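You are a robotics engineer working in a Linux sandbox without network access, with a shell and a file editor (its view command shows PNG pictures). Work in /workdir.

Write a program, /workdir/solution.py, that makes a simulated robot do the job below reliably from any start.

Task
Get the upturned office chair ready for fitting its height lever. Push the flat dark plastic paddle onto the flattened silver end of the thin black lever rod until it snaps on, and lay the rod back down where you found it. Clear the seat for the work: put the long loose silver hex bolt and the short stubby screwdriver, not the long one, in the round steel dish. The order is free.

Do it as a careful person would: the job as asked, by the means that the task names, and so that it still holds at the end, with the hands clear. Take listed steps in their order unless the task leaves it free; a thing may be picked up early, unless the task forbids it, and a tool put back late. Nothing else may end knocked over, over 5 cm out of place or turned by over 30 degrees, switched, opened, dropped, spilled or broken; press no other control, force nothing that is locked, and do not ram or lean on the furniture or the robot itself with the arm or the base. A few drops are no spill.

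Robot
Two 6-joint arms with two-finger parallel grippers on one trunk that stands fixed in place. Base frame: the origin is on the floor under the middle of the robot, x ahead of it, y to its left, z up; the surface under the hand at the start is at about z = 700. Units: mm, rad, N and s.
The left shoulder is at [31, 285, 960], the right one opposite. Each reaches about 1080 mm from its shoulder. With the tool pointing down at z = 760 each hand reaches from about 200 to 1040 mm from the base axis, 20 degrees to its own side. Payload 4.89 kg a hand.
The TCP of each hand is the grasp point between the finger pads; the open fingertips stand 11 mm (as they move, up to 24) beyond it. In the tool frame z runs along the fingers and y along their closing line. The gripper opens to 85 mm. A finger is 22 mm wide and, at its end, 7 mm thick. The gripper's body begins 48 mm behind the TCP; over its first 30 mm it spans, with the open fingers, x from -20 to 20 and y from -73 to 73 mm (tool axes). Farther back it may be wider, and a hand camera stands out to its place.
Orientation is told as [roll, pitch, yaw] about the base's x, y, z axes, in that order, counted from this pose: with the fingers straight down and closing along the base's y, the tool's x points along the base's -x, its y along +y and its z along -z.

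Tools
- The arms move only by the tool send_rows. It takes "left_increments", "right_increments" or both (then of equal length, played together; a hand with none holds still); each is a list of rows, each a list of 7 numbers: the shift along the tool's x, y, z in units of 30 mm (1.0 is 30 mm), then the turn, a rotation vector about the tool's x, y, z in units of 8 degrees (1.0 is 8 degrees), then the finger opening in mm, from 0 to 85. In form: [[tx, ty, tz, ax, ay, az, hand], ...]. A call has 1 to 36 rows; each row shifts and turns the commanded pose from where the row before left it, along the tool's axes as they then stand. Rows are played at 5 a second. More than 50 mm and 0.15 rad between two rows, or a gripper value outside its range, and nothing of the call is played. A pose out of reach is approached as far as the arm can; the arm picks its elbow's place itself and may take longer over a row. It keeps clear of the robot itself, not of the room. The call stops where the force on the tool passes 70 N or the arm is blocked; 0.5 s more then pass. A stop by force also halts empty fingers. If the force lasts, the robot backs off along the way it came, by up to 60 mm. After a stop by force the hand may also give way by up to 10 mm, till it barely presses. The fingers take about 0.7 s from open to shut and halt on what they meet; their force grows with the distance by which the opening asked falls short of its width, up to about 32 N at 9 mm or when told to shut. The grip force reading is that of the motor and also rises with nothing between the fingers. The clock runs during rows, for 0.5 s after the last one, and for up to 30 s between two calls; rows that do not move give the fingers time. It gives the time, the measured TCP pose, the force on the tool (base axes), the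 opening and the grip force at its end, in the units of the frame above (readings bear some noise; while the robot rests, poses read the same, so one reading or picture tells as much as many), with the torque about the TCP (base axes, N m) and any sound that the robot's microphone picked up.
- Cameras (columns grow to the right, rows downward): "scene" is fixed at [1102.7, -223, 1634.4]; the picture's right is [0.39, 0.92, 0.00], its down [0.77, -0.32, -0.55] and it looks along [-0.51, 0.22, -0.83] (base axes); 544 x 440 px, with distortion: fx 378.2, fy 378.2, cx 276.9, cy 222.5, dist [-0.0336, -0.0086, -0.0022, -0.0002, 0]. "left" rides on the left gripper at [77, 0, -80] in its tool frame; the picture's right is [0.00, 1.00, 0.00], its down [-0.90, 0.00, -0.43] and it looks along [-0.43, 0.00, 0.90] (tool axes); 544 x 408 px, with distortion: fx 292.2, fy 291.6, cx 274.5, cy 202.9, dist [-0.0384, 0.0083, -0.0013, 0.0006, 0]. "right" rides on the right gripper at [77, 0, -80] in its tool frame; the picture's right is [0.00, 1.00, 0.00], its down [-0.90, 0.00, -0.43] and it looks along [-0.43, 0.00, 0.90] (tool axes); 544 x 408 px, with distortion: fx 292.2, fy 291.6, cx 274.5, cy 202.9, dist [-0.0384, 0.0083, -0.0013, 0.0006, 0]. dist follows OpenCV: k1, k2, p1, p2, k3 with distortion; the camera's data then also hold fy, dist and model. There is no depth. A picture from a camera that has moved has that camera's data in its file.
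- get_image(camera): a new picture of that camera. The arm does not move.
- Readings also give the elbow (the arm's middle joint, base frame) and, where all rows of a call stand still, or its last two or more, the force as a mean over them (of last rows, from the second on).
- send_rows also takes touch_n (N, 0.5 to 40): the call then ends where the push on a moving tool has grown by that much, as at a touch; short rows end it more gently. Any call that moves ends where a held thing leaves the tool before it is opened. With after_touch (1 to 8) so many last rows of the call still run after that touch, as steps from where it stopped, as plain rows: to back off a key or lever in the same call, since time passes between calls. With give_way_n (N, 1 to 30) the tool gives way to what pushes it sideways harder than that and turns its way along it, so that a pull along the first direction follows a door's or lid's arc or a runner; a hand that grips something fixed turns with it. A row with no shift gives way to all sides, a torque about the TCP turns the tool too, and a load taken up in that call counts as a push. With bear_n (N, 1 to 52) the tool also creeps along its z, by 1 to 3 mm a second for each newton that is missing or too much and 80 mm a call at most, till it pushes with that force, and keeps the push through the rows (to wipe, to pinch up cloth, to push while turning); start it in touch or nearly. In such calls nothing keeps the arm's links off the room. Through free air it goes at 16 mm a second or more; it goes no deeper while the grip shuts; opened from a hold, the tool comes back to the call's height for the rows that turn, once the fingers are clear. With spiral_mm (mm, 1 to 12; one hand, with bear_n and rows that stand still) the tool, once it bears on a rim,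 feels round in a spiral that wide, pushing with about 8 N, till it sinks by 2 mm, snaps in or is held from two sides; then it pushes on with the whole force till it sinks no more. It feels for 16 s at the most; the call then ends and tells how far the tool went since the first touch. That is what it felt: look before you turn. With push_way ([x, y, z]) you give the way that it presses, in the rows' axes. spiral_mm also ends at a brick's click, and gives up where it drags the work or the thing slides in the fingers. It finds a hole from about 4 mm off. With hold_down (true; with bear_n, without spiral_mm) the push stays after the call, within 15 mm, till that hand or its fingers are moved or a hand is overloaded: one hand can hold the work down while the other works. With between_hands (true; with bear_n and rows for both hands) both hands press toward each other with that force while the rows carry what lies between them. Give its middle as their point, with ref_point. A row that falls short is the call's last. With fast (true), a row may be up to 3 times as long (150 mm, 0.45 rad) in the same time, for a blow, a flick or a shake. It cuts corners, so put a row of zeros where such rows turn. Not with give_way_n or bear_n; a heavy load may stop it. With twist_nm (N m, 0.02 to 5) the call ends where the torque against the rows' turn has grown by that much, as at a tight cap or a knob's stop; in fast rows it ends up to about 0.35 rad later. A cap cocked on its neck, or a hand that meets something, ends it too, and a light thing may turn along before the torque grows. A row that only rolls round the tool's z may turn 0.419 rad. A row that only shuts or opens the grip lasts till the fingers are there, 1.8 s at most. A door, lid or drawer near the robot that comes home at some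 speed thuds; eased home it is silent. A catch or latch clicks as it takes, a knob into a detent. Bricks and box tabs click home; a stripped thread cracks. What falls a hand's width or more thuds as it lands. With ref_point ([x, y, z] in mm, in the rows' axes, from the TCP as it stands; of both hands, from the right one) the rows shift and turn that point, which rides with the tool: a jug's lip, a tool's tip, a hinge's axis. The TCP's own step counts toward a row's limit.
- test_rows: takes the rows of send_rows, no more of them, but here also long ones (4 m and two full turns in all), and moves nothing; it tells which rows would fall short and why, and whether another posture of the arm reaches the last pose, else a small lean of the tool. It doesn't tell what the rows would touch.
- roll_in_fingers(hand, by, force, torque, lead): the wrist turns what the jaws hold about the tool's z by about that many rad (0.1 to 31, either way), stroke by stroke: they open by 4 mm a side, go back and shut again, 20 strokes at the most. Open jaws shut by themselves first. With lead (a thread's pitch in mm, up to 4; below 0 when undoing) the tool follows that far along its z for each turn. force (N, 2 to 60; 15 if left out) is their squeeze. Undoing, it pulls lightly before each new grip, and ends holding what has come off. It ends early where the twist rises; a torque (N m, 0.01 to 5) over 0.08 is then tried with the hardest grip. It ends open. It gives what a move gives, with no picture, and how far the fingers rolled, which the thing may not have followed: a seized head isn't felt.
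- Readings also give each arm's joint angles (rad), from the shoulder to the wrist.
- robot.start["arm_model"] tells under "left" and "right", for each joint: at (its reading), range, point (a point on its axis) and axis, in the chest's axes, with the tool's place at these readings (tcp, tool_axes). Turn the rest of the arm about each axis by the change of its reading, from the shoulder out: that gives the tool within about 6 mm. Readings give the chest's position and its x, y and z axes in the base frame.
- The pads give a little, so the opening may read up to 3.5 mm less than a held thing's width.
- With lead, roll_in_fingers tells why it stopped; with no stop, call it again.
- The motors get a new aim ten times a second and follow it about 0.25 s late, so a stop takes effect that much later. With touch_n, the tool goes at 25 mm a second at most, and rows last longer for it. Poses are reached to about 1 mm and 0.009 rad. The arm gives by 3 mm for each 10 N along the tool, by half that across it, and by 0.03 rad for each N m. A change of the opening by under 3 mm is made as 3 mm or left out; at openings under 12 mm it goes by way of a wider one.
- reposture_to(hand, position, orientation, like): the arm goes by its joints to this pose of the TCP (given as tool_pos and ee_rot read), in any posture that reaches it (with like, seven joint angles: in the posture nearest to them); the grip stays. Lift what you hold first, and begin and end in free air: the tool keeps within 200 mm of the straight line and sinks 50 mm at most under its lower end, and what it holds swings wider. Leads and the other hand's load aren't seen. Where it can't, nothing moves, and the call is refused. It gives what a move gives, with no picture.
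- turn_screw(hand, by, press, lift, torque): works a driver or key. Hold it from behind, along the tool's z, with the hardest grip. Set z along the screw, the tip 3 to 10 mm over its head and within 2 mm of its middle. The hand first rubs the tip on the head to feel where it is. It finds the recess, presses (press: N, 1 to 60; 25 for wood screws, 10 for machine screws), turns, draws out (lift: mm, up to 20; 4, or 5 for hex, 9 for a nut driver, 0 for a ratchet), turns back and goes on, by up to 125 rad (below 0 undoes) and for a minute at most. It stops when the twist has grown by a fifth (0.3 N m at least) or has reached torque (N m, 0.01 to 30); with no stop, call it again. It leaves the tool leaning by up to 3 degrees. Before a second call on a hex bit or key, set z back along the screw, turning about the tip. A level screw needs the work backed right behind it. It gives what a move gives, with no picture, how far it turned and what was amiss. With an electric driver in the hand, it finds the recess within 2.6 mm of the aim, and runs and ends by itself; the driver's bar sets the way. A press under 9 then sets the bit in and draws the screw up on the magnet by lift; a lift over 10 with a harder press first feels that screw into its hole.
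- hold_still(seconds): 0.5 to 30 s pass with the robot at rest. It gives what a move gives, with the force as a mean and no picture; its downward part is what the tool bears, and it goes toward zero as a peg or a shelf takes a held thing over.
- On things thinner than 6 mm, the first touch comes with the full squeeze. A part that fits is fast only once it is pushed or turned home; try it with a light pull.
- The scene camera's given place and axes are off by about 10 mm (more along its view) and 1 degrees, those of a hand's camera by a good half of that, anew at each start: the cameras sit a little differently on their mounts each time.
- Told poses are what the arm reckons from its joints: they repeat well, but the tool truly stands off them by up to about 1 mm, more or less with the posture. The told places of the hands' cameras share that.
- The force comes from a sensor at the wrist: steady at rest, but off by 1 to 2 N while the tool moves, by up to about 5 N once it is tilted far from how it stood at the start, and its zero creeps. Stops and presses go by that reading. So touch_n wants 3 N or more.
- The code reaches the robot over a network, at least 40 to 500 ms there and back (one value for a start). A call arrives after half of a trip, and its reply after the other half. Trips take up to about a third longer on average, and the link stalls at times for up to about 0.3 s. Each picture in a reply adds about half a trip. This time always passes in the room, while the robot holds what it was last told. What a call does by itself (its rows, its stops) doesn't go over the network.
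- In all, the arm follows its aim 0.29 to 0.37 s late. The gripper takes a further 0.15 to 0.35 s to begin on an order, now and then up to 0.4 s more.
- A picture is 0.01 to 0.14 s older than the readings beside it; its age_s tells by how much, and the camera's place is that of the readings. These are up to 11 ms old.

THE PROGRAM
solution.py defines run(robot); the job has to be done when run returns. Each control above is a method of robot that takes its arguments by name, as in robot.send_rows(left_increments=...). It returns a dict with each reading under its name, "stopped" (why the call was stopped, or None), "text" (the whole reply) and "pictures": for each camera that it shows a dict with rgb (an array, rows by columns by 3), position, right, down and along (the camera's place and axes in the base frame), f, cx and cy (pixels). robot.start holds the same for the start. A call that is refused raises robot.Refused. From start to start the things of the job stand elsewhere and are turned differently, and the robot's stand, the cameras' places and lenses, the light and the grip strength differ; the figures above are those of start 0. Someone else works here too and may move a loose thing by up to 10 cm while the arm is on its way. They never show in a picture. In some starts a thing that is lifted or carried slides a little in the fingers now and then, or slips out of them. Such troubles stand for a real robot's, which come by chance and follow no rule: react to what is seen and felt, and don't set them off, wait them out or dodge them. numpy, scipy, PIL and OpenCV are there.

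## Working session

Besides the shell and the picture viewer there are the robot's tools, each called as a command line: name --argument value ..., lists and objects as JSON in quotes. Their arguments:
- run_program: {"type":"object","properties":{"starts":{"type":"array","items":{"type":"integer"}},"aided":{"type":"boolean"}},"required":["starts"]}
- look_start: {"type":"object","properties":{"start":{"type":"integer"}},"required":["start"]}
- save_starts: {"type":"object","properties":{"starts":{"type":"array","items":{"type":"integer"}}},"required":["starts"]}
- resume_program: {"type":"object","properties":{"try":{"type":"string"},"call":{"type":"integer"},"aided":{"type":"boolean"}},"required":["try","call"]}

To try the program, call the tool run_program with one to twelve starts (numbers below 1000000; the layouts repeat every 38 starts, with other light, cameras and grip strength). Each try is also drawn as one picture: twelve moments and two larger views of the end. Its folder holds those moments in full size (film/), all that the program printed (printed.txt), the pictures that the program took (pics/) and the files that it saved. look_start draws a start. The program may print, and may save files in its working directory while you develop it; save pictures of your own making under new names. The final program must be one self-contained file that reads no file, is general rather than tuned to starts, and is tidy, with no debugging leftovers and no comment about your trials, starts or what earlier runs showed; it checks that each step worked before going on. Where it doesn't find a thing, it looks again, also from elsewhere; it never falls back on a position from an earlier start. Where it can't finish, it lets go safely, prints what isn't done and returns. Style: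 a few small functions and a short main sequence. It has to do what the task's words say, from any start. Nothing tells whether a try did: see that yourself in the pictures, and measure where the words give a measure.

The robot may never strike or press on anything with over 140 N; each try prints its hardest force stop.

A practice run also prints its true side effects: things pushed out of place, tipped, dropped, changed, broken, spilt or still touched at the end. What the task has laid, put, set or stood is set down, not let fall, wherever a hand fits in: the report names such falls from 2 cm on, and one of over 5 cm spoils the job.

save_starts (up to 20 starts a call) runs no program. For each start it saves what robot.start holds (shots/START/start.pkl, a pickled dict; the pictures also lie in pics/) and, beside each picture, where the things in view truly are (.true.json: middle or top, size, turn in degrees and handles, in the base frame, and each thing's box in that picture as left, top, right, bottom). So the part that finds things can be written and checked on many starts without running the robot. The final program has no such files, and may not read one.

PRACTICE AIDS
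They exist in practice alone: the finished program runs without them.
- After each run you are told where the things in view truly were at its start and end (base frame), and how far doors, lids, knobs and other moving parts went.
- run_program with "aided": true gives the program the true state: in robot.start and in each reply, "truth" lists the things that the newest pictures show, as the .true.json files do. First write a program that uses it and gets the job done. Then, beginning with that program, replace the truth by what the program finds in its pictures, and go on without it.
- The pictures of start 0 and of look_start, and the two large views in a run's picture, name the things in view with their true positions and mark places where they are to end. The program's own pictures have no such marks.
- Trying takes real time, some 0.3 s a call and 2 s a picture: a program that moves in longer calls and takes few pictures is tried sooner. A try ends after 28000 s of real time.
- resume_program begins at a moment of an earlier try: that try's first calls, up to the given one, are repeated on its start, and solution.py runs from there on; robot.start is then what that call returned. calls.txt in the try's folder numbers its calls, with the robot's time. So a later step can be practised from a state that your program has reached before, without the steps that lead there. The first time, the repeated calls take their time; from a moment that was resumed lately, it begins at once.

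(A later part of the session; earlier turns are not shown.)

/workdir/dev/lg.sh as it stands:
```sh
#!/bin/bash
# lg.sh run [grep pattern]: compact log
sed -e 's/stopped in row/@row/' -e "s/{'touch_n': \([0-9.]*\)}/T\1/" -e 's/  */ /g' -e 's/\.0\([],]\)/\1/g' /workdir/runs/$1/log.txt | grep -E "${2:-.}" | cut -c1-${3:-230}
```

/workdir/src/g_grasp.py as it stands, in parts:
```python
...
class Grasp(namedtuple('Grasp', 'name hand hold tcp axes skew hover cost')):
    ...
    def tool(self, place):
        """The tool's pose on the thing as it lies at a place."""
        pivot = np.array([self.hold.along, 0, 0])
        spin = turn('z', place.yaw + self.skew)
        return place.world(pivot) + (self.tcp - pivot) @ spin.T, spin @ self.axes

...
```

run_program --starts '[101,105,133,136,139,146,149,150,159,171,173,175]'

```text
start 101: the program ran to its end; ended at 304 s after 138 calls; force stops 0; side effects: none; picture: runs/049_start101/film.png
truly, at the start (base frame, mm): height lever rod middle [436.0, -74.0, 708.0], turned -90.0 degrees; hex bolt middle [850.0, 170.0, 779.0], turned -177.0 degrees; steel parts dish middle [497.0, 281.0, 721.0], turned -21.0 degrees; stubby screwdriver middle [1011.0, -11.0, 786.0], turned -75.0 degrees; castor middle [743.0, 240.0, 1229.0], turned -90.0 degrees; third castor wheel middle [743.0, 237.0, 1245.0], turned to -0.0 degrees (shut 0.0, open 360.0); sponge middle [645.0, -360.0, 716.0]; cross-head screwdriver middle [903.0, -244.0, 711.0], turned -22.0 degrees; lever paddle middle [491.0, -250.0, 707.0], turned -90.0 degrees; near left plate screw middle [907.0, 246.0, 767.0], turned -75.0 degrees; gas lift column middle [1008.0, 165.0, 1090.0], slid to 69.2 (shut 0.0, open 100.0); tilt tension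 knob middle [985.0, 247.0, 864.0], turned to 720.0 degrees (shut 0.0, open 2160.0); spray bottle trigger middle [644.0, -716.0, 925.0], turned to -0.0 degrees (shut 0.0, open 20.0); five-star base middle [1008.0, 165.0, 1168.0], turned to -0.0 degrees (shut 0.0, open 360.0)
truly, at the end (base frame, mm): height lever rod middle [436.0, -76.0, 708.0], turned -90.0 degrees; hex bolt middle [517.0, 277.0, 723.0], turned -136.0 degrees; steel parts dish middle [497.0, 281.0, 721.0], turned -21.0 degrees; stubby screwdriver middle [487.0, 287.0, 730.0], turned -104.0 degrees; castor middle [743.0, 240.0, 1229.0], turned -90.0 degrees; third castor wheel middle [743.0, 237.0, 1245.0], turned to -0.0 degrees (shut 0.0, open 360.0); spray bottle trigger middle [644.0, -716.0, 925.0], turned to -0.0 degrees (shut 0.0, open 20.0)
truly, parts that move: third castor wheel turns from 0 (shut) to 360 (open) degrees: -0 at the start, -0 to -0 on the way, -0 at the end; gas lift column slides from 0 (shut) to 100 (open) mm: 69.2 at the start, 69.2 to 69.4 on the way, 69.4 at the end; tilt tension knob turns from 0 (shut) to 2160 (open) degrees: 720 at the start, 720 to 720 on the way, 720 at the end; spray bottle trigger turns from 0 (shut) to 20 (open) degrees: -0 at the start, -0 to -0 on the way, -0 at the end; five-star base turns from 0 (shut) to 360 (open) degrees: -0 at the start, -0 to -0 on the way, -0 at the end; worn castor wheel turns from 0 (shut) to 360 (open) degrees: -0 at the start, -0 to -0 on the way, -0 at the end; tool drawer slides from 0 (shut) to 330 (open) mm: 0 at the start, 0 to 0 on the way, 0 at the end; gas lift socket turns from 0 (shut) to 12 (open) degrees: -0 at the start, -0 to -0 on the way, -0 at the end

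start 105: the program ran to its end; ended at 316 s after 142 calls; force stops 0; side effects: none; picture: runs/049_start105/film.png
truly, at the start (base frame, mm): height lever rod middle [586.0, -24.0, 708.0], turned -90.0 degrees; hex bolt middle [1000.0, 296.0, 779.0], turned 42.0 degrees; steel parts dish middle [685.0, 371.0, 721.0], turned -35.0 degrees; stubby screwdriver middle [1080.0, 155.0, 786.0], turned 5.0 degrees; castor middle [893.0, 290.0, 1229.0], turned -90.0 degrees; third castor wheel middle [893.0, 287.0, 1245.0], turned to -0.0 degrees (shut 0.0, open 360.0); lever paddle middle [641.0, -200.0, 707.0], turned -90.0 degrees
truly, at the end (base frame, mm): height lever rod middle [585.0, -23.0, 708.0], turned -90.0 degrees; hex bolt middle [707.0, 370.0, 723.0], turned 59.0 degrees; steel parts dish middle [685.0, 371.0, 721.0], turned -35.0 degrees; stubby screwdriver middle [668.0, 376.0, 730.0], turned 29.0 degrees
truly, parts that move: third castor wheel turns from 0 (shut) to 360 (open) degrees: -0 at the start, -0 to -0 on the way, -0 at the end; tool drawer slides from 0 (shut) to 330 (open) mm: 0 at the start, 0 to 0 on the way, 0 at the end; worn castor wheel turns from 0 (shut) to 360 (open) degrees: 0 at the start, 0 to 0 on the way, 0 at the end; lever keeper screw turns from 0 (shut) to 1080 (open) degrees: 0 at the start, 0 to 0 on the way, 0 at the end; tilt tension knob turns from 0 (shut) to 2160 (open) degrees: 720 at the start, 720 to 720 on the way, 720 at the end; gas lift socket turns from 0 (shut) to 12 (open) degrees: -0 at the start, -0 to -0 on the way, -0 at the end; keeper tab washer turns from 0 (shut) to 180 (open) degrees: -0 at the start, -0 to -0 on the way, -0 at the end; gas lift column slides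 from 0 (shut) to 100 (open) mm: 69.2 at the start, 69.2 to 69.4 on the way, 69.4 at the end

start 133: the program ran to its end; ended at 345 s after 155 calls; force stops 0; side effects: none; picture: runs/049_start133/film.png
truly, at the start (base frame, mm): height lever rod middle [486.0, -74.0, 708.0], turned -90.0 degrees; hex bolt middle [872.0, 286.0, 779.0], turned -152.0 degrees; steel parts dish middle [525.0, 156.0, 721.0], turned -23.0 degrees; stubby screwdriver middle [971.0, 19.0, 786.0], turned -69.0 degrees; castor middle [793.0, 240.0, 1229.0], turned -90.0 degrees; third castor wheel middle [793.0, 237.0, 1245.0], turned to -0.0 degrees (shut 0.0, open 360.0); lever paddle middle [541.0, -250.0, 707.0], turned -90.0 degrees; worn castor middle [891.0, -74.0, 1229.0], turned -90.0 degrees; sponge middle [695.0, -360.0, 716.0]; worn castor wheel middle [891.0, -77.0, 1245.0], turned to -0.0 degrees (shut 0.0, open 360.0); cross-head screwdriver middle [953.0, -244.0, 711.0], turned -22.0 degrees; near left plate screw middle [957.0, 246.0, 767.0], turned -75.0 degrees; tilt tension knob middle [1035.0, 247.0, 864.0], turned to 720.0 degrees (shut 0.0, open 2160.0); gas lift column middle [1058.0, 165.0, 1090.0], slid to 69.2 (shut 0.0, open 100.0)
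truly, at the end (base frame, mm): height lever rod middle [488.0, -75.0, 708.0], turned -90.0 degrees; hex bolt middle [544.0, 161.0, 723.0], turned 135.0 degrees; steel parts dish middle [525.0, 156.0, 721.0], turned -23.0 degrees; stubby screwdriver middle [513.0, 148.0, 730.0], turned -60.0 degrees
truly, parts that move: third castor wheel turns from 0 (shut) to 360 (open) degrees: -0 at the start, -0 to -0 on the way, -0 at the end; worn castor wheel turns from 0 (shut) to 360 (open) degrees: -0 at the start, -0 to -0 on the way, -0 at the end; tilt tension knob turns from 0 (shut) to 2160 (open) degrees: 720 at the start, 720 to 720 on the way, 720 at the end; gas lift column slides from 0 (shut) to 100 (open) mm: 69.2 at the start, 69.2 to 69.4 on the way, 69.4 at the end; tool drawer slides from 0 (shut) to 330 (open) mm: 0 at the start, 0 to 0 on the way, 0 at the end; gas lift socket turns from 0 (shut) to 12 (open) degrees: -0 at the start, -0 to -0 on the way, -0 at the end; keeper tab washer turns from 0 (shut) to 180 (open) degrees: -0 at the start, -0 to -0 on the way, -0 at the end; lever keeper screw turns from 0 (shut) to 1080 (open) degrees: 0 at the start, 0 to 0 on the way, 0 at the end

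start 136: the program ran to its end; ended at 301 s after 134 calls; force stops 0; side effects: none; picture: runs/049_start136/film.png
truly, at the start (base frame, mm): height lever rod middle [536.0, -124.0, 708.0], turned -90.0 degrees; hex bolt middle [1002.0, -103.0, 779.0], turned -35.0 degrees; steel parts dish middle [658.0, 17.0, 721.0], turned -44.0 degrees; stubby screwdriver middle [970.0, 15.0, 786.0], turned -40.0 degrees; lever paddle middle [591.0, -300.0, 707.0], turned -90.0 degrees; castor middle [843.0, 190.0, 1229.0], turned -90.0 degrees; third castor wheel middle [843.0, 187.0, 1245.0], turned to -0.0 degrees (shut 0.0, open 360.0); sponge middle [745.0, -410.0, 716.0]
truly, at the end (base frame, mm): height lever rod middle [536.0, -124.0, 708.0], turned -90.0 degrees; hex bolt middle [674.0, 4.0, 723.0], turned 13.0 degrees; steel parts dish middle [658.0, 17.0, 721.0], turned -44.0 degrees; stubby screwdriver middle [654.0, 34.0, 730.0], turned -136.0 degrees
truly, parts that move: third castor wheel turns from 0 (shut) to 360 (open) degrees: -0 at the start, -0 to -0 on the way, -0 at the end; tool drawer slides from 0 (shut) to 330 (open) mm: 0 at the start, 0 to 0 on the way, 0 at the end; worn castor wheel turns from 0 (shut) to 360 (open) degrees: -0 at the start, -0 to -0 on the way, 0 at the end; tilt tension knob turns from 0 (shut) to 2160 (open) degrees: 720 at the start, 720 to 720 on the way, 720 at the end; gas lift socket turns from 0 (shut) to 12 (open) degrees: -0 at the start, -0 to -0 on the way, -0 at the end; lever keeper screw turns from 0 (shut) to 1080 (open) degrees: 0 at the start, 0 to 0 on the way, 0 at the end; keeper tab washer turns from 0 (shut) to 180 (open) degrees: -0 at the start, -0 to -0 on the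 way, -0 at the end; five-star base turns from 0 (shut) to 360 (open) degrees: -0 at the start, -0 to -0 on the way, -0 at the end

start 139: the program ran to its end; ended at 334 s after 152 calls; force stops 0; side effects: none; picture: runs/049_start139/film.png
truly, at the start (base frame, mm): height lever rod middle [436.0, -74.0, 708.0], turned -90.0 degrees; hex bolt middle [850.0, 170.0, 779.0], turned -177.0 degrees; steel parts dish middle [497.0, 281.0, 721.0], turned -21.0 degrees; stubby screwdriver middle [1011.0, -11.0, 786.0], turned -75.0 degrees; castor middle [743.0, 240.0, 1229.0], turned -90.0 degrees; third castor wheel middle [743.0, 237.0, 1245.0], turned to -0.0 degrees (shut 0.0, open 360.0); worn castor middle [841.0, -74.0, 1229.0], turned -90.0 degrees; worn castor wheel middle [841.0, -77.0, 1245.0], turned to -0.0 degrees (shut 0.0, open 360.0); lever paddle middle [491.0, -250.0, 707.0], turned -90.0 degrees; near left plate screw middle [907.0, 246.0, 767.0], turned -75.0 degrees; tilt tension knob middle [985.0, 247.0, 864.0], turned to 720.0 degrees (shut 0.0, open 2160.0); sponge middle [645.0, -360.0, 716.0]; gas lift column middle [1008.0, 165.0, 1090.0], slid to 69.2 (shut 0.0, open 100.0); gas lift socket middle [1000.0, 193.0, 849.0], turned to -0.0 degrees (shut 0.0, open 12.0)
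truly, at the end (base frame, mm): height lever rod middle [444.0, -74.0, 708.0], turned -89.0 degrees; hex bolt middle [518.0, 278.0, 723.0], turned -136.0 degrees; steel parts dish middle [497.0, 281.0, 721.0], turned -21.0 degrees; stubby screwdriver middle [481.0, 282.0, 730.0], turned -107.0 degrees; castor middle [743.0, 240.0, 1229.0], turned -90.0 degrees; third castor wheel middle [743.0, 237.0, 1245.0], turned to -0.0 degrees (shut 0.0, open 360.0); spray bottle trigger middle [644.0, -716.0, 925.0], turned to -0.0 degrees (shut 0.0, open 20.0)
truly, parts that move: third castor wheel turns from 0 (shut) to 360 (open) degrees: -0 at the start, -0 to -0 on the way, -0 at the end; worn castor wheel turns from 0 (shut) to 360 (open) degrees: -0 at the start, -0 to -0 on the way, -0 at the end; tilt tension knob turns from 0 (shut) to 2160 (open) degrees: 720 at the start, 720 to 720 on the way, 720 at the end; gas lift column slides from 0 (shut) to 100 (open) mm: 69.2 at the start, 69.2 to 69.4 on the way, 69.4 at the end; gas lift socket turns from 0 (shut) to 12 (open) degrees: -0 at the start, -0 to -0 on the way, -0 at the end; tool drawer slides from 0 (shut) to 330 (open) mm: 0 at the start, 0 to 0 on the way, 0 at the end; keeper tab washer turns from 0 (shut) to 180 (open) degrees: -0 at the start, -0 to -0 on the way, -0 at the end; lever keeper screw turns from 0 (shut) to 1080 (open) degrees: 0 at the start, 0 to 0 on the way, 0 at the end

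start 146: the program ran to its end; ended at 315 s after 153 calls; force stops 0; side effects: none; picture: runs/049_start146/film.png
truly, at the start (base frame, mm): height lever rod middle [586.0, -124.0, 708.0], turned -90.0 degrees; hex bolt middle [1054.0, -107.0, 779.0], turned -155.0 degrees; steel parts dish middle [747.0, 58.0, 721.0], turned -92.0 degrees; stubby screwdriver middle [975.0, 153.0, 786.0], turned -160.0 degrees; lever paddle middle [641.0, -300.0, 707.0], turned -90.0 degrees; tool drawer middle [667.0, 64.0, 591.0], slid to 0.0 (shut 0.0, open 330.0); castor middle [893.0, 190.0, 1229.0], turned -90.0 degrees; third castor wheel middle [893.0, 187.0, 1245.0], turned to -0.0 degrees (shut 0.0, open 360.0)
truly, at the end (base frame, mm): height lever rod middle [594.0, -125.0, 708.0], turned -90.0 degrees; hex bolt middle [764.0, 52.0, 723.0], turned -136.0 degrees; steel parts dish middle [747.0, 58.0, 721.0], turned -92.0 degrees; stubby screwdriver middle [729.0, 53.0, 730.0], turned -105.0 degrees
truly, parts that move: tool drawer slides from 0 (shut) to 330 (open) mm: 0 at the start, 0 to 0 on the way, 0 at the end; third castor wheel turns from 0 (shut) to 360 (open) degrees: -0 at the start, -0 to -0 on the way, -0 at the end; worn castor wheel turns from 0 (shut) to 360 (open) degrees: -0 at the start, -0 to -0 on the way, -0 at the end; tilt tension knob turns from 0 (shut) to 2160 (open) degrees: 720 at the start, 720 to 720 on the way, 720 at the end; gas lift socket turns from 0 (shut) to 12 (open) degrees: -0 at the start, -0 to -0 on the way, -0 at the end; gas lift column slides from 0 (shut) to 100 (open) mm: 69.2 at the start, 69.2 to 69.4 on the way, 69.4 at the end; lever keeper screw turns from 0 (shut) to 1080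 (open) degrees: 0 at the start, 0 to 0 on the way, 0 at the end; keeper tab washer turns from 0 (shut) to 180 (open) degrees: -0 at the start, -0 to -0 on the way, -0 at the end

start 149: the program ran to its end; ended at 460 s after 220 calls; force stops 0; side effects: none; picture: runs/049_start149/film.png
truly, at the start (base frame, mm): height lever rod middle [486.0, -74.0, 708.0], turned -90.0 degrees; hex bolt middle [952.0, 75.0, 779.0], turned -111.0 degrees; steel parts dish middle [490.0, 297.0, 721.0], turned -170.0 degrees; stubby screwdriver middle [929.0, -11.0, 786.0], turned -5.0 degrees; castor middle [793.0, 240.0, 1229.0], turned -90.0 degrees; third castor wheel middle [793.0, 237.0, 1245.0], turned to -0.0 degrees (shut 0.0, open 360.0); sponge middle [695.0, -360.0, 716.0]; lever paddle middle [541.0, -250.0, 707.0], turned -90.0 degrees; cross-head screwdriver middle [953.0, -244.0, 711.0], turned -22.0 degrees; worn castor middle [891.0, -74.0, 1229.0], turned -90.0 degrees; worn castor wheel middle [891.0, -77.0, 1245.0], turned to -0.0 degrees (shut 0.0, open 360.0)
truly, at the end (base frame, mm): height lever rod middle [494.0, -74.0, 708.0], turned -90.0 degrees; hex bolt middle [509.0, 300.0, 723.0], turned -122.0 degrees; steel parts dish middle [490.0, 297.0, 721.0], turned -170.0 degrees; stubby screwdriver middle [472.0, 300.0, 730.0], turned 45.0 degrees
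truly, parts that move: third castor wheel turns from 0 (shut) to 360 (open) degrees: -0 at the start, -0 to -0 on the way, -0 at the end; worn castor wheel turns from 0 (shut) to 360 (open) degrees: -0 at the start, -0 to -0 on the way, 0 at the end; tool drawer slides from 0 (shut) to 330 (open) mm: 0 at the start, 0 to 0 on the way, 0 at the end; tilt tension knob turns from 0 (shut) to 2160 (open) degrees: 720 at the start, 720 to 720 on the way, 720 at the end; gas lift socket turns from 0 (shut) to 12 (open) degrees: -0 at the start, -0 to -0 on the way, -0 at the end; gas lift column slides from 0 (shut) to 100 (open) mm: 69.2 at the start, 69.2 to 69.4 on the way, 69.4 at the end; keeper tab washer turns from 0 (shut) to 180 (open) degrees: -0 at the start, -0 to -0 on the way, -0 at the end; lever keeper screw turns from 0 (shut) to 1080 (open) degrees: 0 at the start, 0 to 0 on the way, 0 at the end

start 150: the program ran to its end; ended at 421 s after 178 calls; force stops 0; side effects: none; picture: runs/049_start150/film.png
truly, at the start (base frame, mm): height lever rod middle [536.0, -74.0, 708.0], turned -90.0 degrees; hex bolt middle [994.0, 352.0, 779.0], turned -168.0 degrees; steel parts dish middle [599.0, 288.0, 721.0], turned -31.0 degrees; stubby screwdriver middle [917.0, 150.0, 786.0], turned 171.0 degrees; sponge middle [745.0, -360.0, 716.0]; lever paddle middle [591.0, -250.0, 707.0], turned -90.0 degrees; castor middle [843.0, 240.0, 1229.0], turned -90.0 degrees; third castor wheel middle [843.0, 237.0, 1245.0], turned to -0.0 degrees (shut 0.0, open 360.0); cross-head screwdriver middle [1003.0, -244.0, 711.0], turned -22.0 degrees; worn castor middle [941.0, -74.0, 1229.0], turned -90.0 degrees; worn castor wheel middle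 [941.0, -77.0, 1245.0], turned to -0.0 degrees (shut 0.0, open 360.0); near left plate screw middle [1007.0, 246.0, 767.0], turned -75.0 degrees
truly, at the end (base frame, mm): height lever rod middle [535.0, -75.0, 708.0], turned -90.0 degrees; hex bolt middle [614.0, 291.0, 723.0], turned -105.0 degrees; steel parts dish middle [599.0, 288.0, 721.0], turned -31.0 degrees; stubby screwdriver middle [584.0, 280.0, 730.0], turned -60.0 degrees
truly, parts that move: third castor wheel turns from 0 (shut) to 360 (open) degrees: -0 at the start, -0 to -0 on the way, -0 at the end; worn castor wheel turns from 0 (shut) to 360 (open) degrees: -0 at the start, -0 to -0 on the way, 0 at the end; tool drawer slides from 0 (shut) to 330 (open) mm: 0 at the start, 0 to 0 on the way, 0 at the end; tilt tension knob turns from 0 (shut) to 2160 (open) degrees: 720 at the start, 720 to 720 on the way, 720 at the end; gas lift socket turns from 0 (shut) to 12 (open) degrees: -0 at the start, -0 to -0 on the way, -0 at the end; lever keeper screw turns from 0 (shut) to 1080 (open) degrees: 0 at the start, 0 to 0 on the way, 0 at the end; keeper tab washer turns from 0 (shut) to 180 (open) degrees: -0 at the start, -0 to -0 on the way, -0 at the end; gas lift column slides from 0 (shut) to 100 (open) mm: 69.2 at the start, 69.2 to 69.4 on the way, 69.4 at the end

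start 159: the program ran to its end; ended at 340 s after 145 calls; force stops 0; side effects: none; picture: runs/049_start159/film.png
truly, at the start (base frame, mm): height lever rod middle [536.0, -24.0, 708.0], turned -90.0 degrees; hex bolt middle [936.0, 385.0, 779.0], turned 109.0 degrees; steel parts dish middle [677.0, 182.0, 721.0], turned 117.0 degrees; stubby screwdriver middle [979.0, 107.0, 786.0], turned 120.0 degrees; lever paddle middle [591.0, -200.0, 707.0], turned -90.0 degrees; castor middle [843.0, 290.0, 1229.0], turned -90.0 degrees; third castor wheel middle [843.0, 287.0, 1245.0], turned to -0.0 degrees (shut 0.0, open 360.0); sponge middle [745.0, -310.0, 716.0]; worn castor middle [941.0, -24.0, 1229.0], turned -90.0 degrees
truly, at the end (base frame, mm): height lever rod middle [537.0, -24.0, 708.0], turned -90.0 degrees; hex bolt middle [697.0, 195.0, 723.0], turned 90.0 degrees; steel parts dish middle [677.0, 182.0, 721.0], turned 117.0 degrees; stubby screwdriver middle [671.0, 181.0, 730.0], turned 17.0 degrees
truly, parts that move: third castor wheel turns from 0 (shut) to 360 (open) degrees: -0 at the start, -0 to -0 on the way, -0 at the end; tool drawer slides from 0 (shut) to 330 (open) mm: 0 at the start, 0 to 0 on the way, 0 at the end; worn castor wheel turns from 0 (shut) to 360 (open) degrees: -0 at the start, -0 to -0 on the way, -0 at the end; tilt tension knob turns from 0 (shut) to 2160 (open) degrees: 720 at the start, 720 to 720 on the way, 720 at the end; gas lift socket turns from 0 (shut) to 12 (open) degrees: -0 at the start, -0 to -0 on the way, -0 at the end; gas lift column slides from 0 (shut) to 100 (open) mm: 69.2 at the start, 69.2 to 69.4 on the way, 69.4 at the end; lever keeper screw turns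 from 0 (shut) to 1080 (open) degrees: 0 at the start, 0 to 0 on the way, 0 at the end; keeper tab washer turns from 0 (shut) to 180 (open) degrees: -0 at the start, -0 to -0 on the way, -0 at the end

start 171: the program ran to its end; ended at 342 s after 157 calls; force stops 0; side effects: none; picture: runs/049_start171/film.png
truly, at the start (base frame, mm): height lever rod middle [486.0, -74.0, 708.0], turned -90.0 degrees; hex bolt middle [872.0, 286.0, 779.0], turned -152.0 degrees; steel parts dish middle [525.0, 156.0, 721.0], turned -23.0 degrees; stubby screwdriver middle [971.0, 19.0, 786.0], turned -69.0 degrees; castor middle [793.0, 240.0, 1229.0], turned -90.0 degrees; third castor wheel middle [793.0, 237.0, 1245.0], turned to -0.0 degrees (shut 0.0, open 360.0); worn castor middle [891.0, -74.0, 1229.0], turned -90.0 degrees; worn castor wheel middle [891.0, -77.0, 1245.0], turned to -0.0 degrees (shut 0.0, open 360.0); lever paddle middle [541.0, -250.0, 707.0], turned -90.0 degrees; sponge middle [695.0, -360.0, 716.0]
truly, at the end (base frame, mm): height lever rod middle [487.0, -75.0, 708.0], turned -90.0 degrees; hex bolt middle [542.0, 150.0, 723.0], turned -77.0 degrees; steel parts dish middle [525.0, 156.0, 721.0], turned -23.0 degrees; stubby screwdriver middle [507.0, 150.0, 730.0], turned -75.0 degrees
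truly, parts that move: third castor wheel turns from 0 (shut) to 360 (open) degrees: -0 at the start, -0 to -0 on the way, -0 at the end; worn castor wheel turns from 0 (shut) to 360 (open) degrees: -0 at the start, -0 to -0 on the way, -0 at the end; tool drawer slides from 0 (shut) to 330 (open) mm: 0 at the start, 0 to 0 on the way, 0 at the end; tilt tension knob turns from 0 (shut) to 2160 (open) degrees: 720 at the start, 720 to 720 on the way, 720 at the end; gas lift socket turns from 0 (shut) to 12 (open) degrees: -0 at the start, -0 to -0 on the way, -0 at the end; gas lift column slides from 0 (shut) to 100 (open) mm: 69.2 at the start, 69.2 to 69.4 on the way, 69.4 at the end; keeper tab washer turns from 0 (shut) to 180 (open) degrees: -0 at the start, -0 to -0 on the way, -0 at the end; lever keeper screw turns from 0 (shut) to 1080 (open) degrees: 0 at the start, 0 to 0 on the way, 0 at the end

start 173: the program ran to its end; ended at 363 s after 177 calls; force stops 0; side effects: none; picture: runs/049_start173/film.png
truly, at the start (base frame, mm): height lever rod middle [536.0, -74.0, 708.0], turned -90.0 degrees; hex bolt middle [917.0, 282.0, 779.0], turned -5.0 degrees; steel parts dish middle [566.0, 377.0, 721.0], turned 10.0 degrees; stubby screwdriver middle [1005.0, 23.0, 786.0], turned 71.0 degrees; lever paddle middle [591.0, -250.0, 707.0], turned -90.0 degrees; sponge middle [745.0, -360.0, 716.0]; worn castor middle [941.0, -74.0, 1229.0], turned -90.0 degrees; worn castor wheel middle [941.0, -77.0, 1245.0], turned to -0.0 degrees (shut 0.0, open 360.0); castor middle [843.0, 240.0, 1229.0], turned -90.0 degrees; third castor wheel middle [843.0, 237.0, 1245.0], turned to -0.0 degrees (shut 0.0, open 360.0); cross-head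 screwdriver middle [1003.0, -244.0, 711.0], turned -22.0 degrees
truly, at the end (base frame, mm): height lever rod middle [543.0, -72.0, 708.0], turned -90.0 degrees; hex bolt middle [569.0, 397.0, 720.0], turned 26.0 degrees; steel parts dish middle [566.0, 377.0, 721.0], turned 10.0 degrees; stubby screwdriver middle [575.0, 360.0, 730.0], turned 60.0 degrees
truly, parts that move: worn castor wheel turns from 0 (shut) to 360 (open) degrees: -0 at the start, -0 to -0 on the way, -0 at the end; third castor wheel turns from 0 (shut) to 360 (open) degrees: -0 at the start, -0 to -0 on the way, -0 at the end; tool drawer slides from 0 (shut) to 330 (open) mm: 0 at the start, 0 to 0 on the way, 0 at the end; lever keeper screw turns from 0 (shut) to 1080 (open) degrees: 0 at the start, 0 to 0 on the way, 0 at the end; tilt tension knob turns from 0 (shut) to 2160 (open) degrees: 720 at the start, 720 to 720 on the way, 720 at the end; gas lift socket turns from 0 (shut) to 12 (open) degrees: -0 at the start, -0 to -0 on the way, -0 at the end; keeper tab washer turns from 0 (shut) to 180 (open) degrees: -0 at the start, -0 to -0 on the way, -0 at the end; gas lift column slides from 0 (shut) to 100 (open) mm: 69.2 at the start, 69.2 to 69.4 on the way, 69.4 at the end

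start 175: the program ran to its end; ended at 312 s after 138 calls; force stops 0; side effects: none; picture: runs/049_start175/film.png
truly, at the start (base frame, mm): height lever rod middle [536.0, -24.0, 708.0], turned -90.0 degrees; hex bolt middle [1011.0, 223.0, 779.0], turned -143.0 degrees; steel parts dish middle [600.0, 232.0, 721.0], turned -66.0 degrees; stubby screwdriver middle [988.0, 18.0, 786.0], turned 84.0 degrees; castor middle [843.0, 290.0, 1229.0], turned -90.0 degrees; lever paddle middle [591.0, -200.0, 707.0], turned -90.0 degrees; third castor wheel middle [843.0, 287.0, 1245.0], turned to -0.0 degrees (shut 0.0, open 360.0); sponge middle [745.0, -310.0, 716.0]; worn castor middle [941.0, -24.0, 1229.0], turned -90.0 degrees; worn castor wheel middle [941.0, -27.0, 1245.0], turned to -0.0 degrees (shut 0.0, open 360.0)
truly, at the end (base frame, mm): height lever rod middle [537.0, -24.0, 708.0], turned -90.0 degrees; hex bolt middle [619.0, 238.0, 723.0], turned -103.0 degrees; steel parts dish middle [600.0, 232.0, 721.0], turned -66.0 degrees; stubby screwdriver middle [588.0, 224.0, 730.0], turned 109.0 degrees
truly, parts that move: third castor wheel turns from 0 (shut) to 360 (open) degrees: -0 at the start, -0 to -0 on the way, -0 at the end; worn castor wheel turns from 0 (shut) to 360 (open) degrees: -0 at the start, -0 to -0 on the way, -0 at the end; tool drawer slides from 0 (shut) to 330 (open) mm: 0 at the start, 0 to 0 on the way, 0 at the end; tilt tension knob turns from 0 (shut) to 2160 (open) degrees: 720 at the start, 720 to 720 on the way, 720 at the end; gas lift socket turns from 0 (shut) to 12 (open) degrees: -0 at the start, -0 to -0 on the way, -0 at the end; lever keeper screw turns from 0 (shut) to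 1080 (open) degrees: 0 at the start, 0 to 0 on the way, 0 at the end; keeper tab washer turns from 0 (shut) to 180 (open) degrees: -0 at the start, -0 to -0 on the way, -0 at the end; gas lift column slides from 0 (shut) to 100 (open) mm: 69.2 at the start, 69.2 to 69.4 on the way, 69.4 at the end
```

```bash
cd /workdir; cat > dev/ps.sh <<'E'
#!/bin/bash
# ps.sh prefix: troubles and pushes of each start of a run
for d in /workdir/runs/$1_start*; do r=$(basename $d); echo "${r#*start}: $(dev/lg.sh $r 'PRINT|RAKE|SWEEP|Trace|^ ins|^pushed|^fast|heard: (snap|pop|thud|crack)' 400 | sed -E 's/.*heard: (\w+).*/<\1>/; s/^ ins \[ ?/[/; s/PRINT (Trouble: )?//; s/^pushed (.).*/p\1/; s/^fast (.).*/f\1/; s/did not arrive.*left the tool.*/lost it/' | cut -c1-70 | tr '\n' ' ')"; done
E
chmod +x dev/ps.sh; dev/ps.sh 049
```

```text
101: [-23.3 -1. 1. ] [40.8 -0.5 0.6] <snap> [43.4 0.3 1.3] pT fT Done. 
105: [-24.7 -0.2 -0.9] [-0.9 -0.2 0.8] [14.5 3.2 5.1] [39.1 0.9 6.3] <snap> [40.6 0.7 6.8] pT fT Done. 
133: the bolt does not sit between the fingers. [-23.8 -1.3 -1.1] [42. -0.8 -0.7] <snap> [43.7 -0.5 0.7] pT fT Done. 
136: [-25.1 -0.7 1.1] [40.9 -0.3 0. ] <snap> [42.4 0.2 0.3] pT fT Done. 
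139: [-23.9 -0.4 0.8] [16.1 1.1 -0.2] [40.9 -0.3 0.9] <snap> [49.2 0.2 1.2] pT fT Done. 
146: [-25.1 -0.6 0.3] [16. 0.5 0.4] [41.3 -0.8 4.2] <snap> [49. -0.5 4.6] pT fT Done. 
149: [-22.8 -0.5 -0. ] [52.6 0.5 -2.7] pF fF [29. -0.2 -1.7] the paddle did not go on. [-26.3 -1.1 0.5] [0.5 0.8 0.3] [42.2 -0.3 1.6] <snap> [53. 0.1 -2.2] pT fT Done. 
150: [-24.9 -0.4 -1.3] [15.5 0.3 -0.4] [40.4 -0.2 3.5] <snap> [50.7 -0.4 7.1] pT fT Done. 
159: [-24.1 -1. 0.1] [41.5 -0.1 -0.3] <snap> [42.9 0.5 0.7] pT fT Done. 
171: the bolt does not sit between the fingers. [-23.8 -1.5 -0.1] [41.9 -0.1 -0.3] <snap> [43.1 0.3 0.5] pT fT Done. 
173: the bolt has slipped out of the fingers. [-26.3 -0.3 0.3] [14.3 0.7 0.1] [39. -1.1 2.9] <snap> [47. -0.7 3.1] pT fT Done. 
175: [-24.6 1.3 0.3] [40.8 0.2 1. ] <snap> [42.2 0.6 1.9] pT fT Done. 
```

```bash
cd /workdir && for s in 139 146 150 173 101 159; do echo == $s; dev/lg.sh 049_start$s '.' 190 | awk '/PUSH/{f=1} f{print} /^pushed/{exit}' | grep -E 'bear_n|T2[0-9]'; done; dev/lg.sh 049_start149 '.' 190 | awk '/PICK rod/{f=1} f{print} /^pushed/{exit}'
```

```text
== 139
 #110 t266 right 10r {'bear_n': 14, 'spiral_mm': 4} [ 463. -138.9 760.9] F [-1.4 -1.6 -0.1] gap 46.0 25.3 the right tool went since the first touch: [21.6, 19.1, 0.5] @row 10 (right hand): i
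 #111 t270 right 16r T21.0 [ 474.5 -127.1 758.5] F [-15.4 -15.4 0.7] gap 46.0 25.5 heard: snap
== 146
 #107 t242 right 10r {'bear_n': 14, 'spiral_mm': 4} [ 611.8 -184.9 764.8] F [-1.7 0.2 -1.1] gap 46.0 27.6 the right tool went since the first touch: [28.4, 8.8, 2.2] @row 10 (right hand): it
 #108 t246 right 16r T21.0 [ 627. -178.8 763.6] F [-20.2 -5.1 0.6] gap 46.0 27.7 heard: snap
== 150
 #113 t287 right 10r {'bear_n': 14, 'spiral_mm': 4} [ 559.7 -137.6 769.2] F [-6.9 -2.7 -2.7] gap 46.0 36.9 the right tool went since the first touch: [2.1, -0.3, 4.5]
 #114 t291 right 16r T21.0 [ 576.1 -131.5 769.2] F [-23.4 -8.4 2.4] gap 46.0 36.6 heard: snap
== 173
 #133 t294 right 10r {'bear_n': 14, 'spiral_mm': 4} [ 562.1 -135.4 763.5] F [-2.7 -0.6 -0.2] gap 46.1 30.7 the right tool went since the first touch: [27.5, 8.2, 1.5] @row 10 (right hand): i
 #134 t298 right 16r T21.0 [ 576.8 -129.4 762. ] F [-20.8 -6.8 0.9] gap 46.1 30.8 heard: snap
== 101
 #109 t254 right 15r T20.0 [ 465.4 -135.9 759.9] F [-0.3 -0.2 -2.2] gap 45.9 32.1 heard: snap @row 13 (right hand): TOUCH
== 159
 #107 t267 right 15r T20.0 [561. -84.2 763.4] F [-0.4 -0.1 -0.7] gap 46.0 24.8 heard: snap @row 13 (right hand): TOUCH
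#94 PICK rod left tilt0 roll0 sk0 (-20, 7.2, 8, 30, 0, 0.0) hv90 c6
 #97 still rod True 
 #101 t228 left 3r [466.1 -75. 727. ] F [-0.3 -0.3 0.3] gap 8.0 41.5 
 #102 t230 left 4r [466.1 -75. 747.3] F [ 0.1 -0.5 -1.7] gap 8.0 41.6 
 #103 t233 left 10r [598.9 -53.6 764.4] F [ 0.1 -0.3 -1.3] gap 8.0 41.5 
#103 PICK paddle right tilt0 roll0 sk0 (-12, 7, 46, 66, 0, 0.0) hv90 c2
 #105 still paddle True 
 #109 t247 right 3r [ 531.2 -249.2 723. ] F [0.2 0.2 1.3] gap 46.1 41.8 
 #110 t249 right 4r [ 530.7 -249.2 742.7] F [0.1 0.5 0.2] gap 46.1 41.1 
 #111 t251 right 9r [ 463.6 -187.5 761.7] F [-0.6 0.4 0.7] gap 46.1 41.6 
#111 PUSH (612.4,-40.5,700 y44.5 s0.00)
 ins [-22.8 -0.5 -0. ]
 #112 t253 right 3r T6.0 [ 473.1 -176.6 760.8] F [-0.5 0.2 0.9] gap 46.1 41.3 
 #113 t260 right 34r T4.0 [ 517. -133.7 760.8] F [-0.9 -0.6 -2.2] gap 46.1 42.0 
 ins [52.6 0.5 -2.7]
pushed False
```

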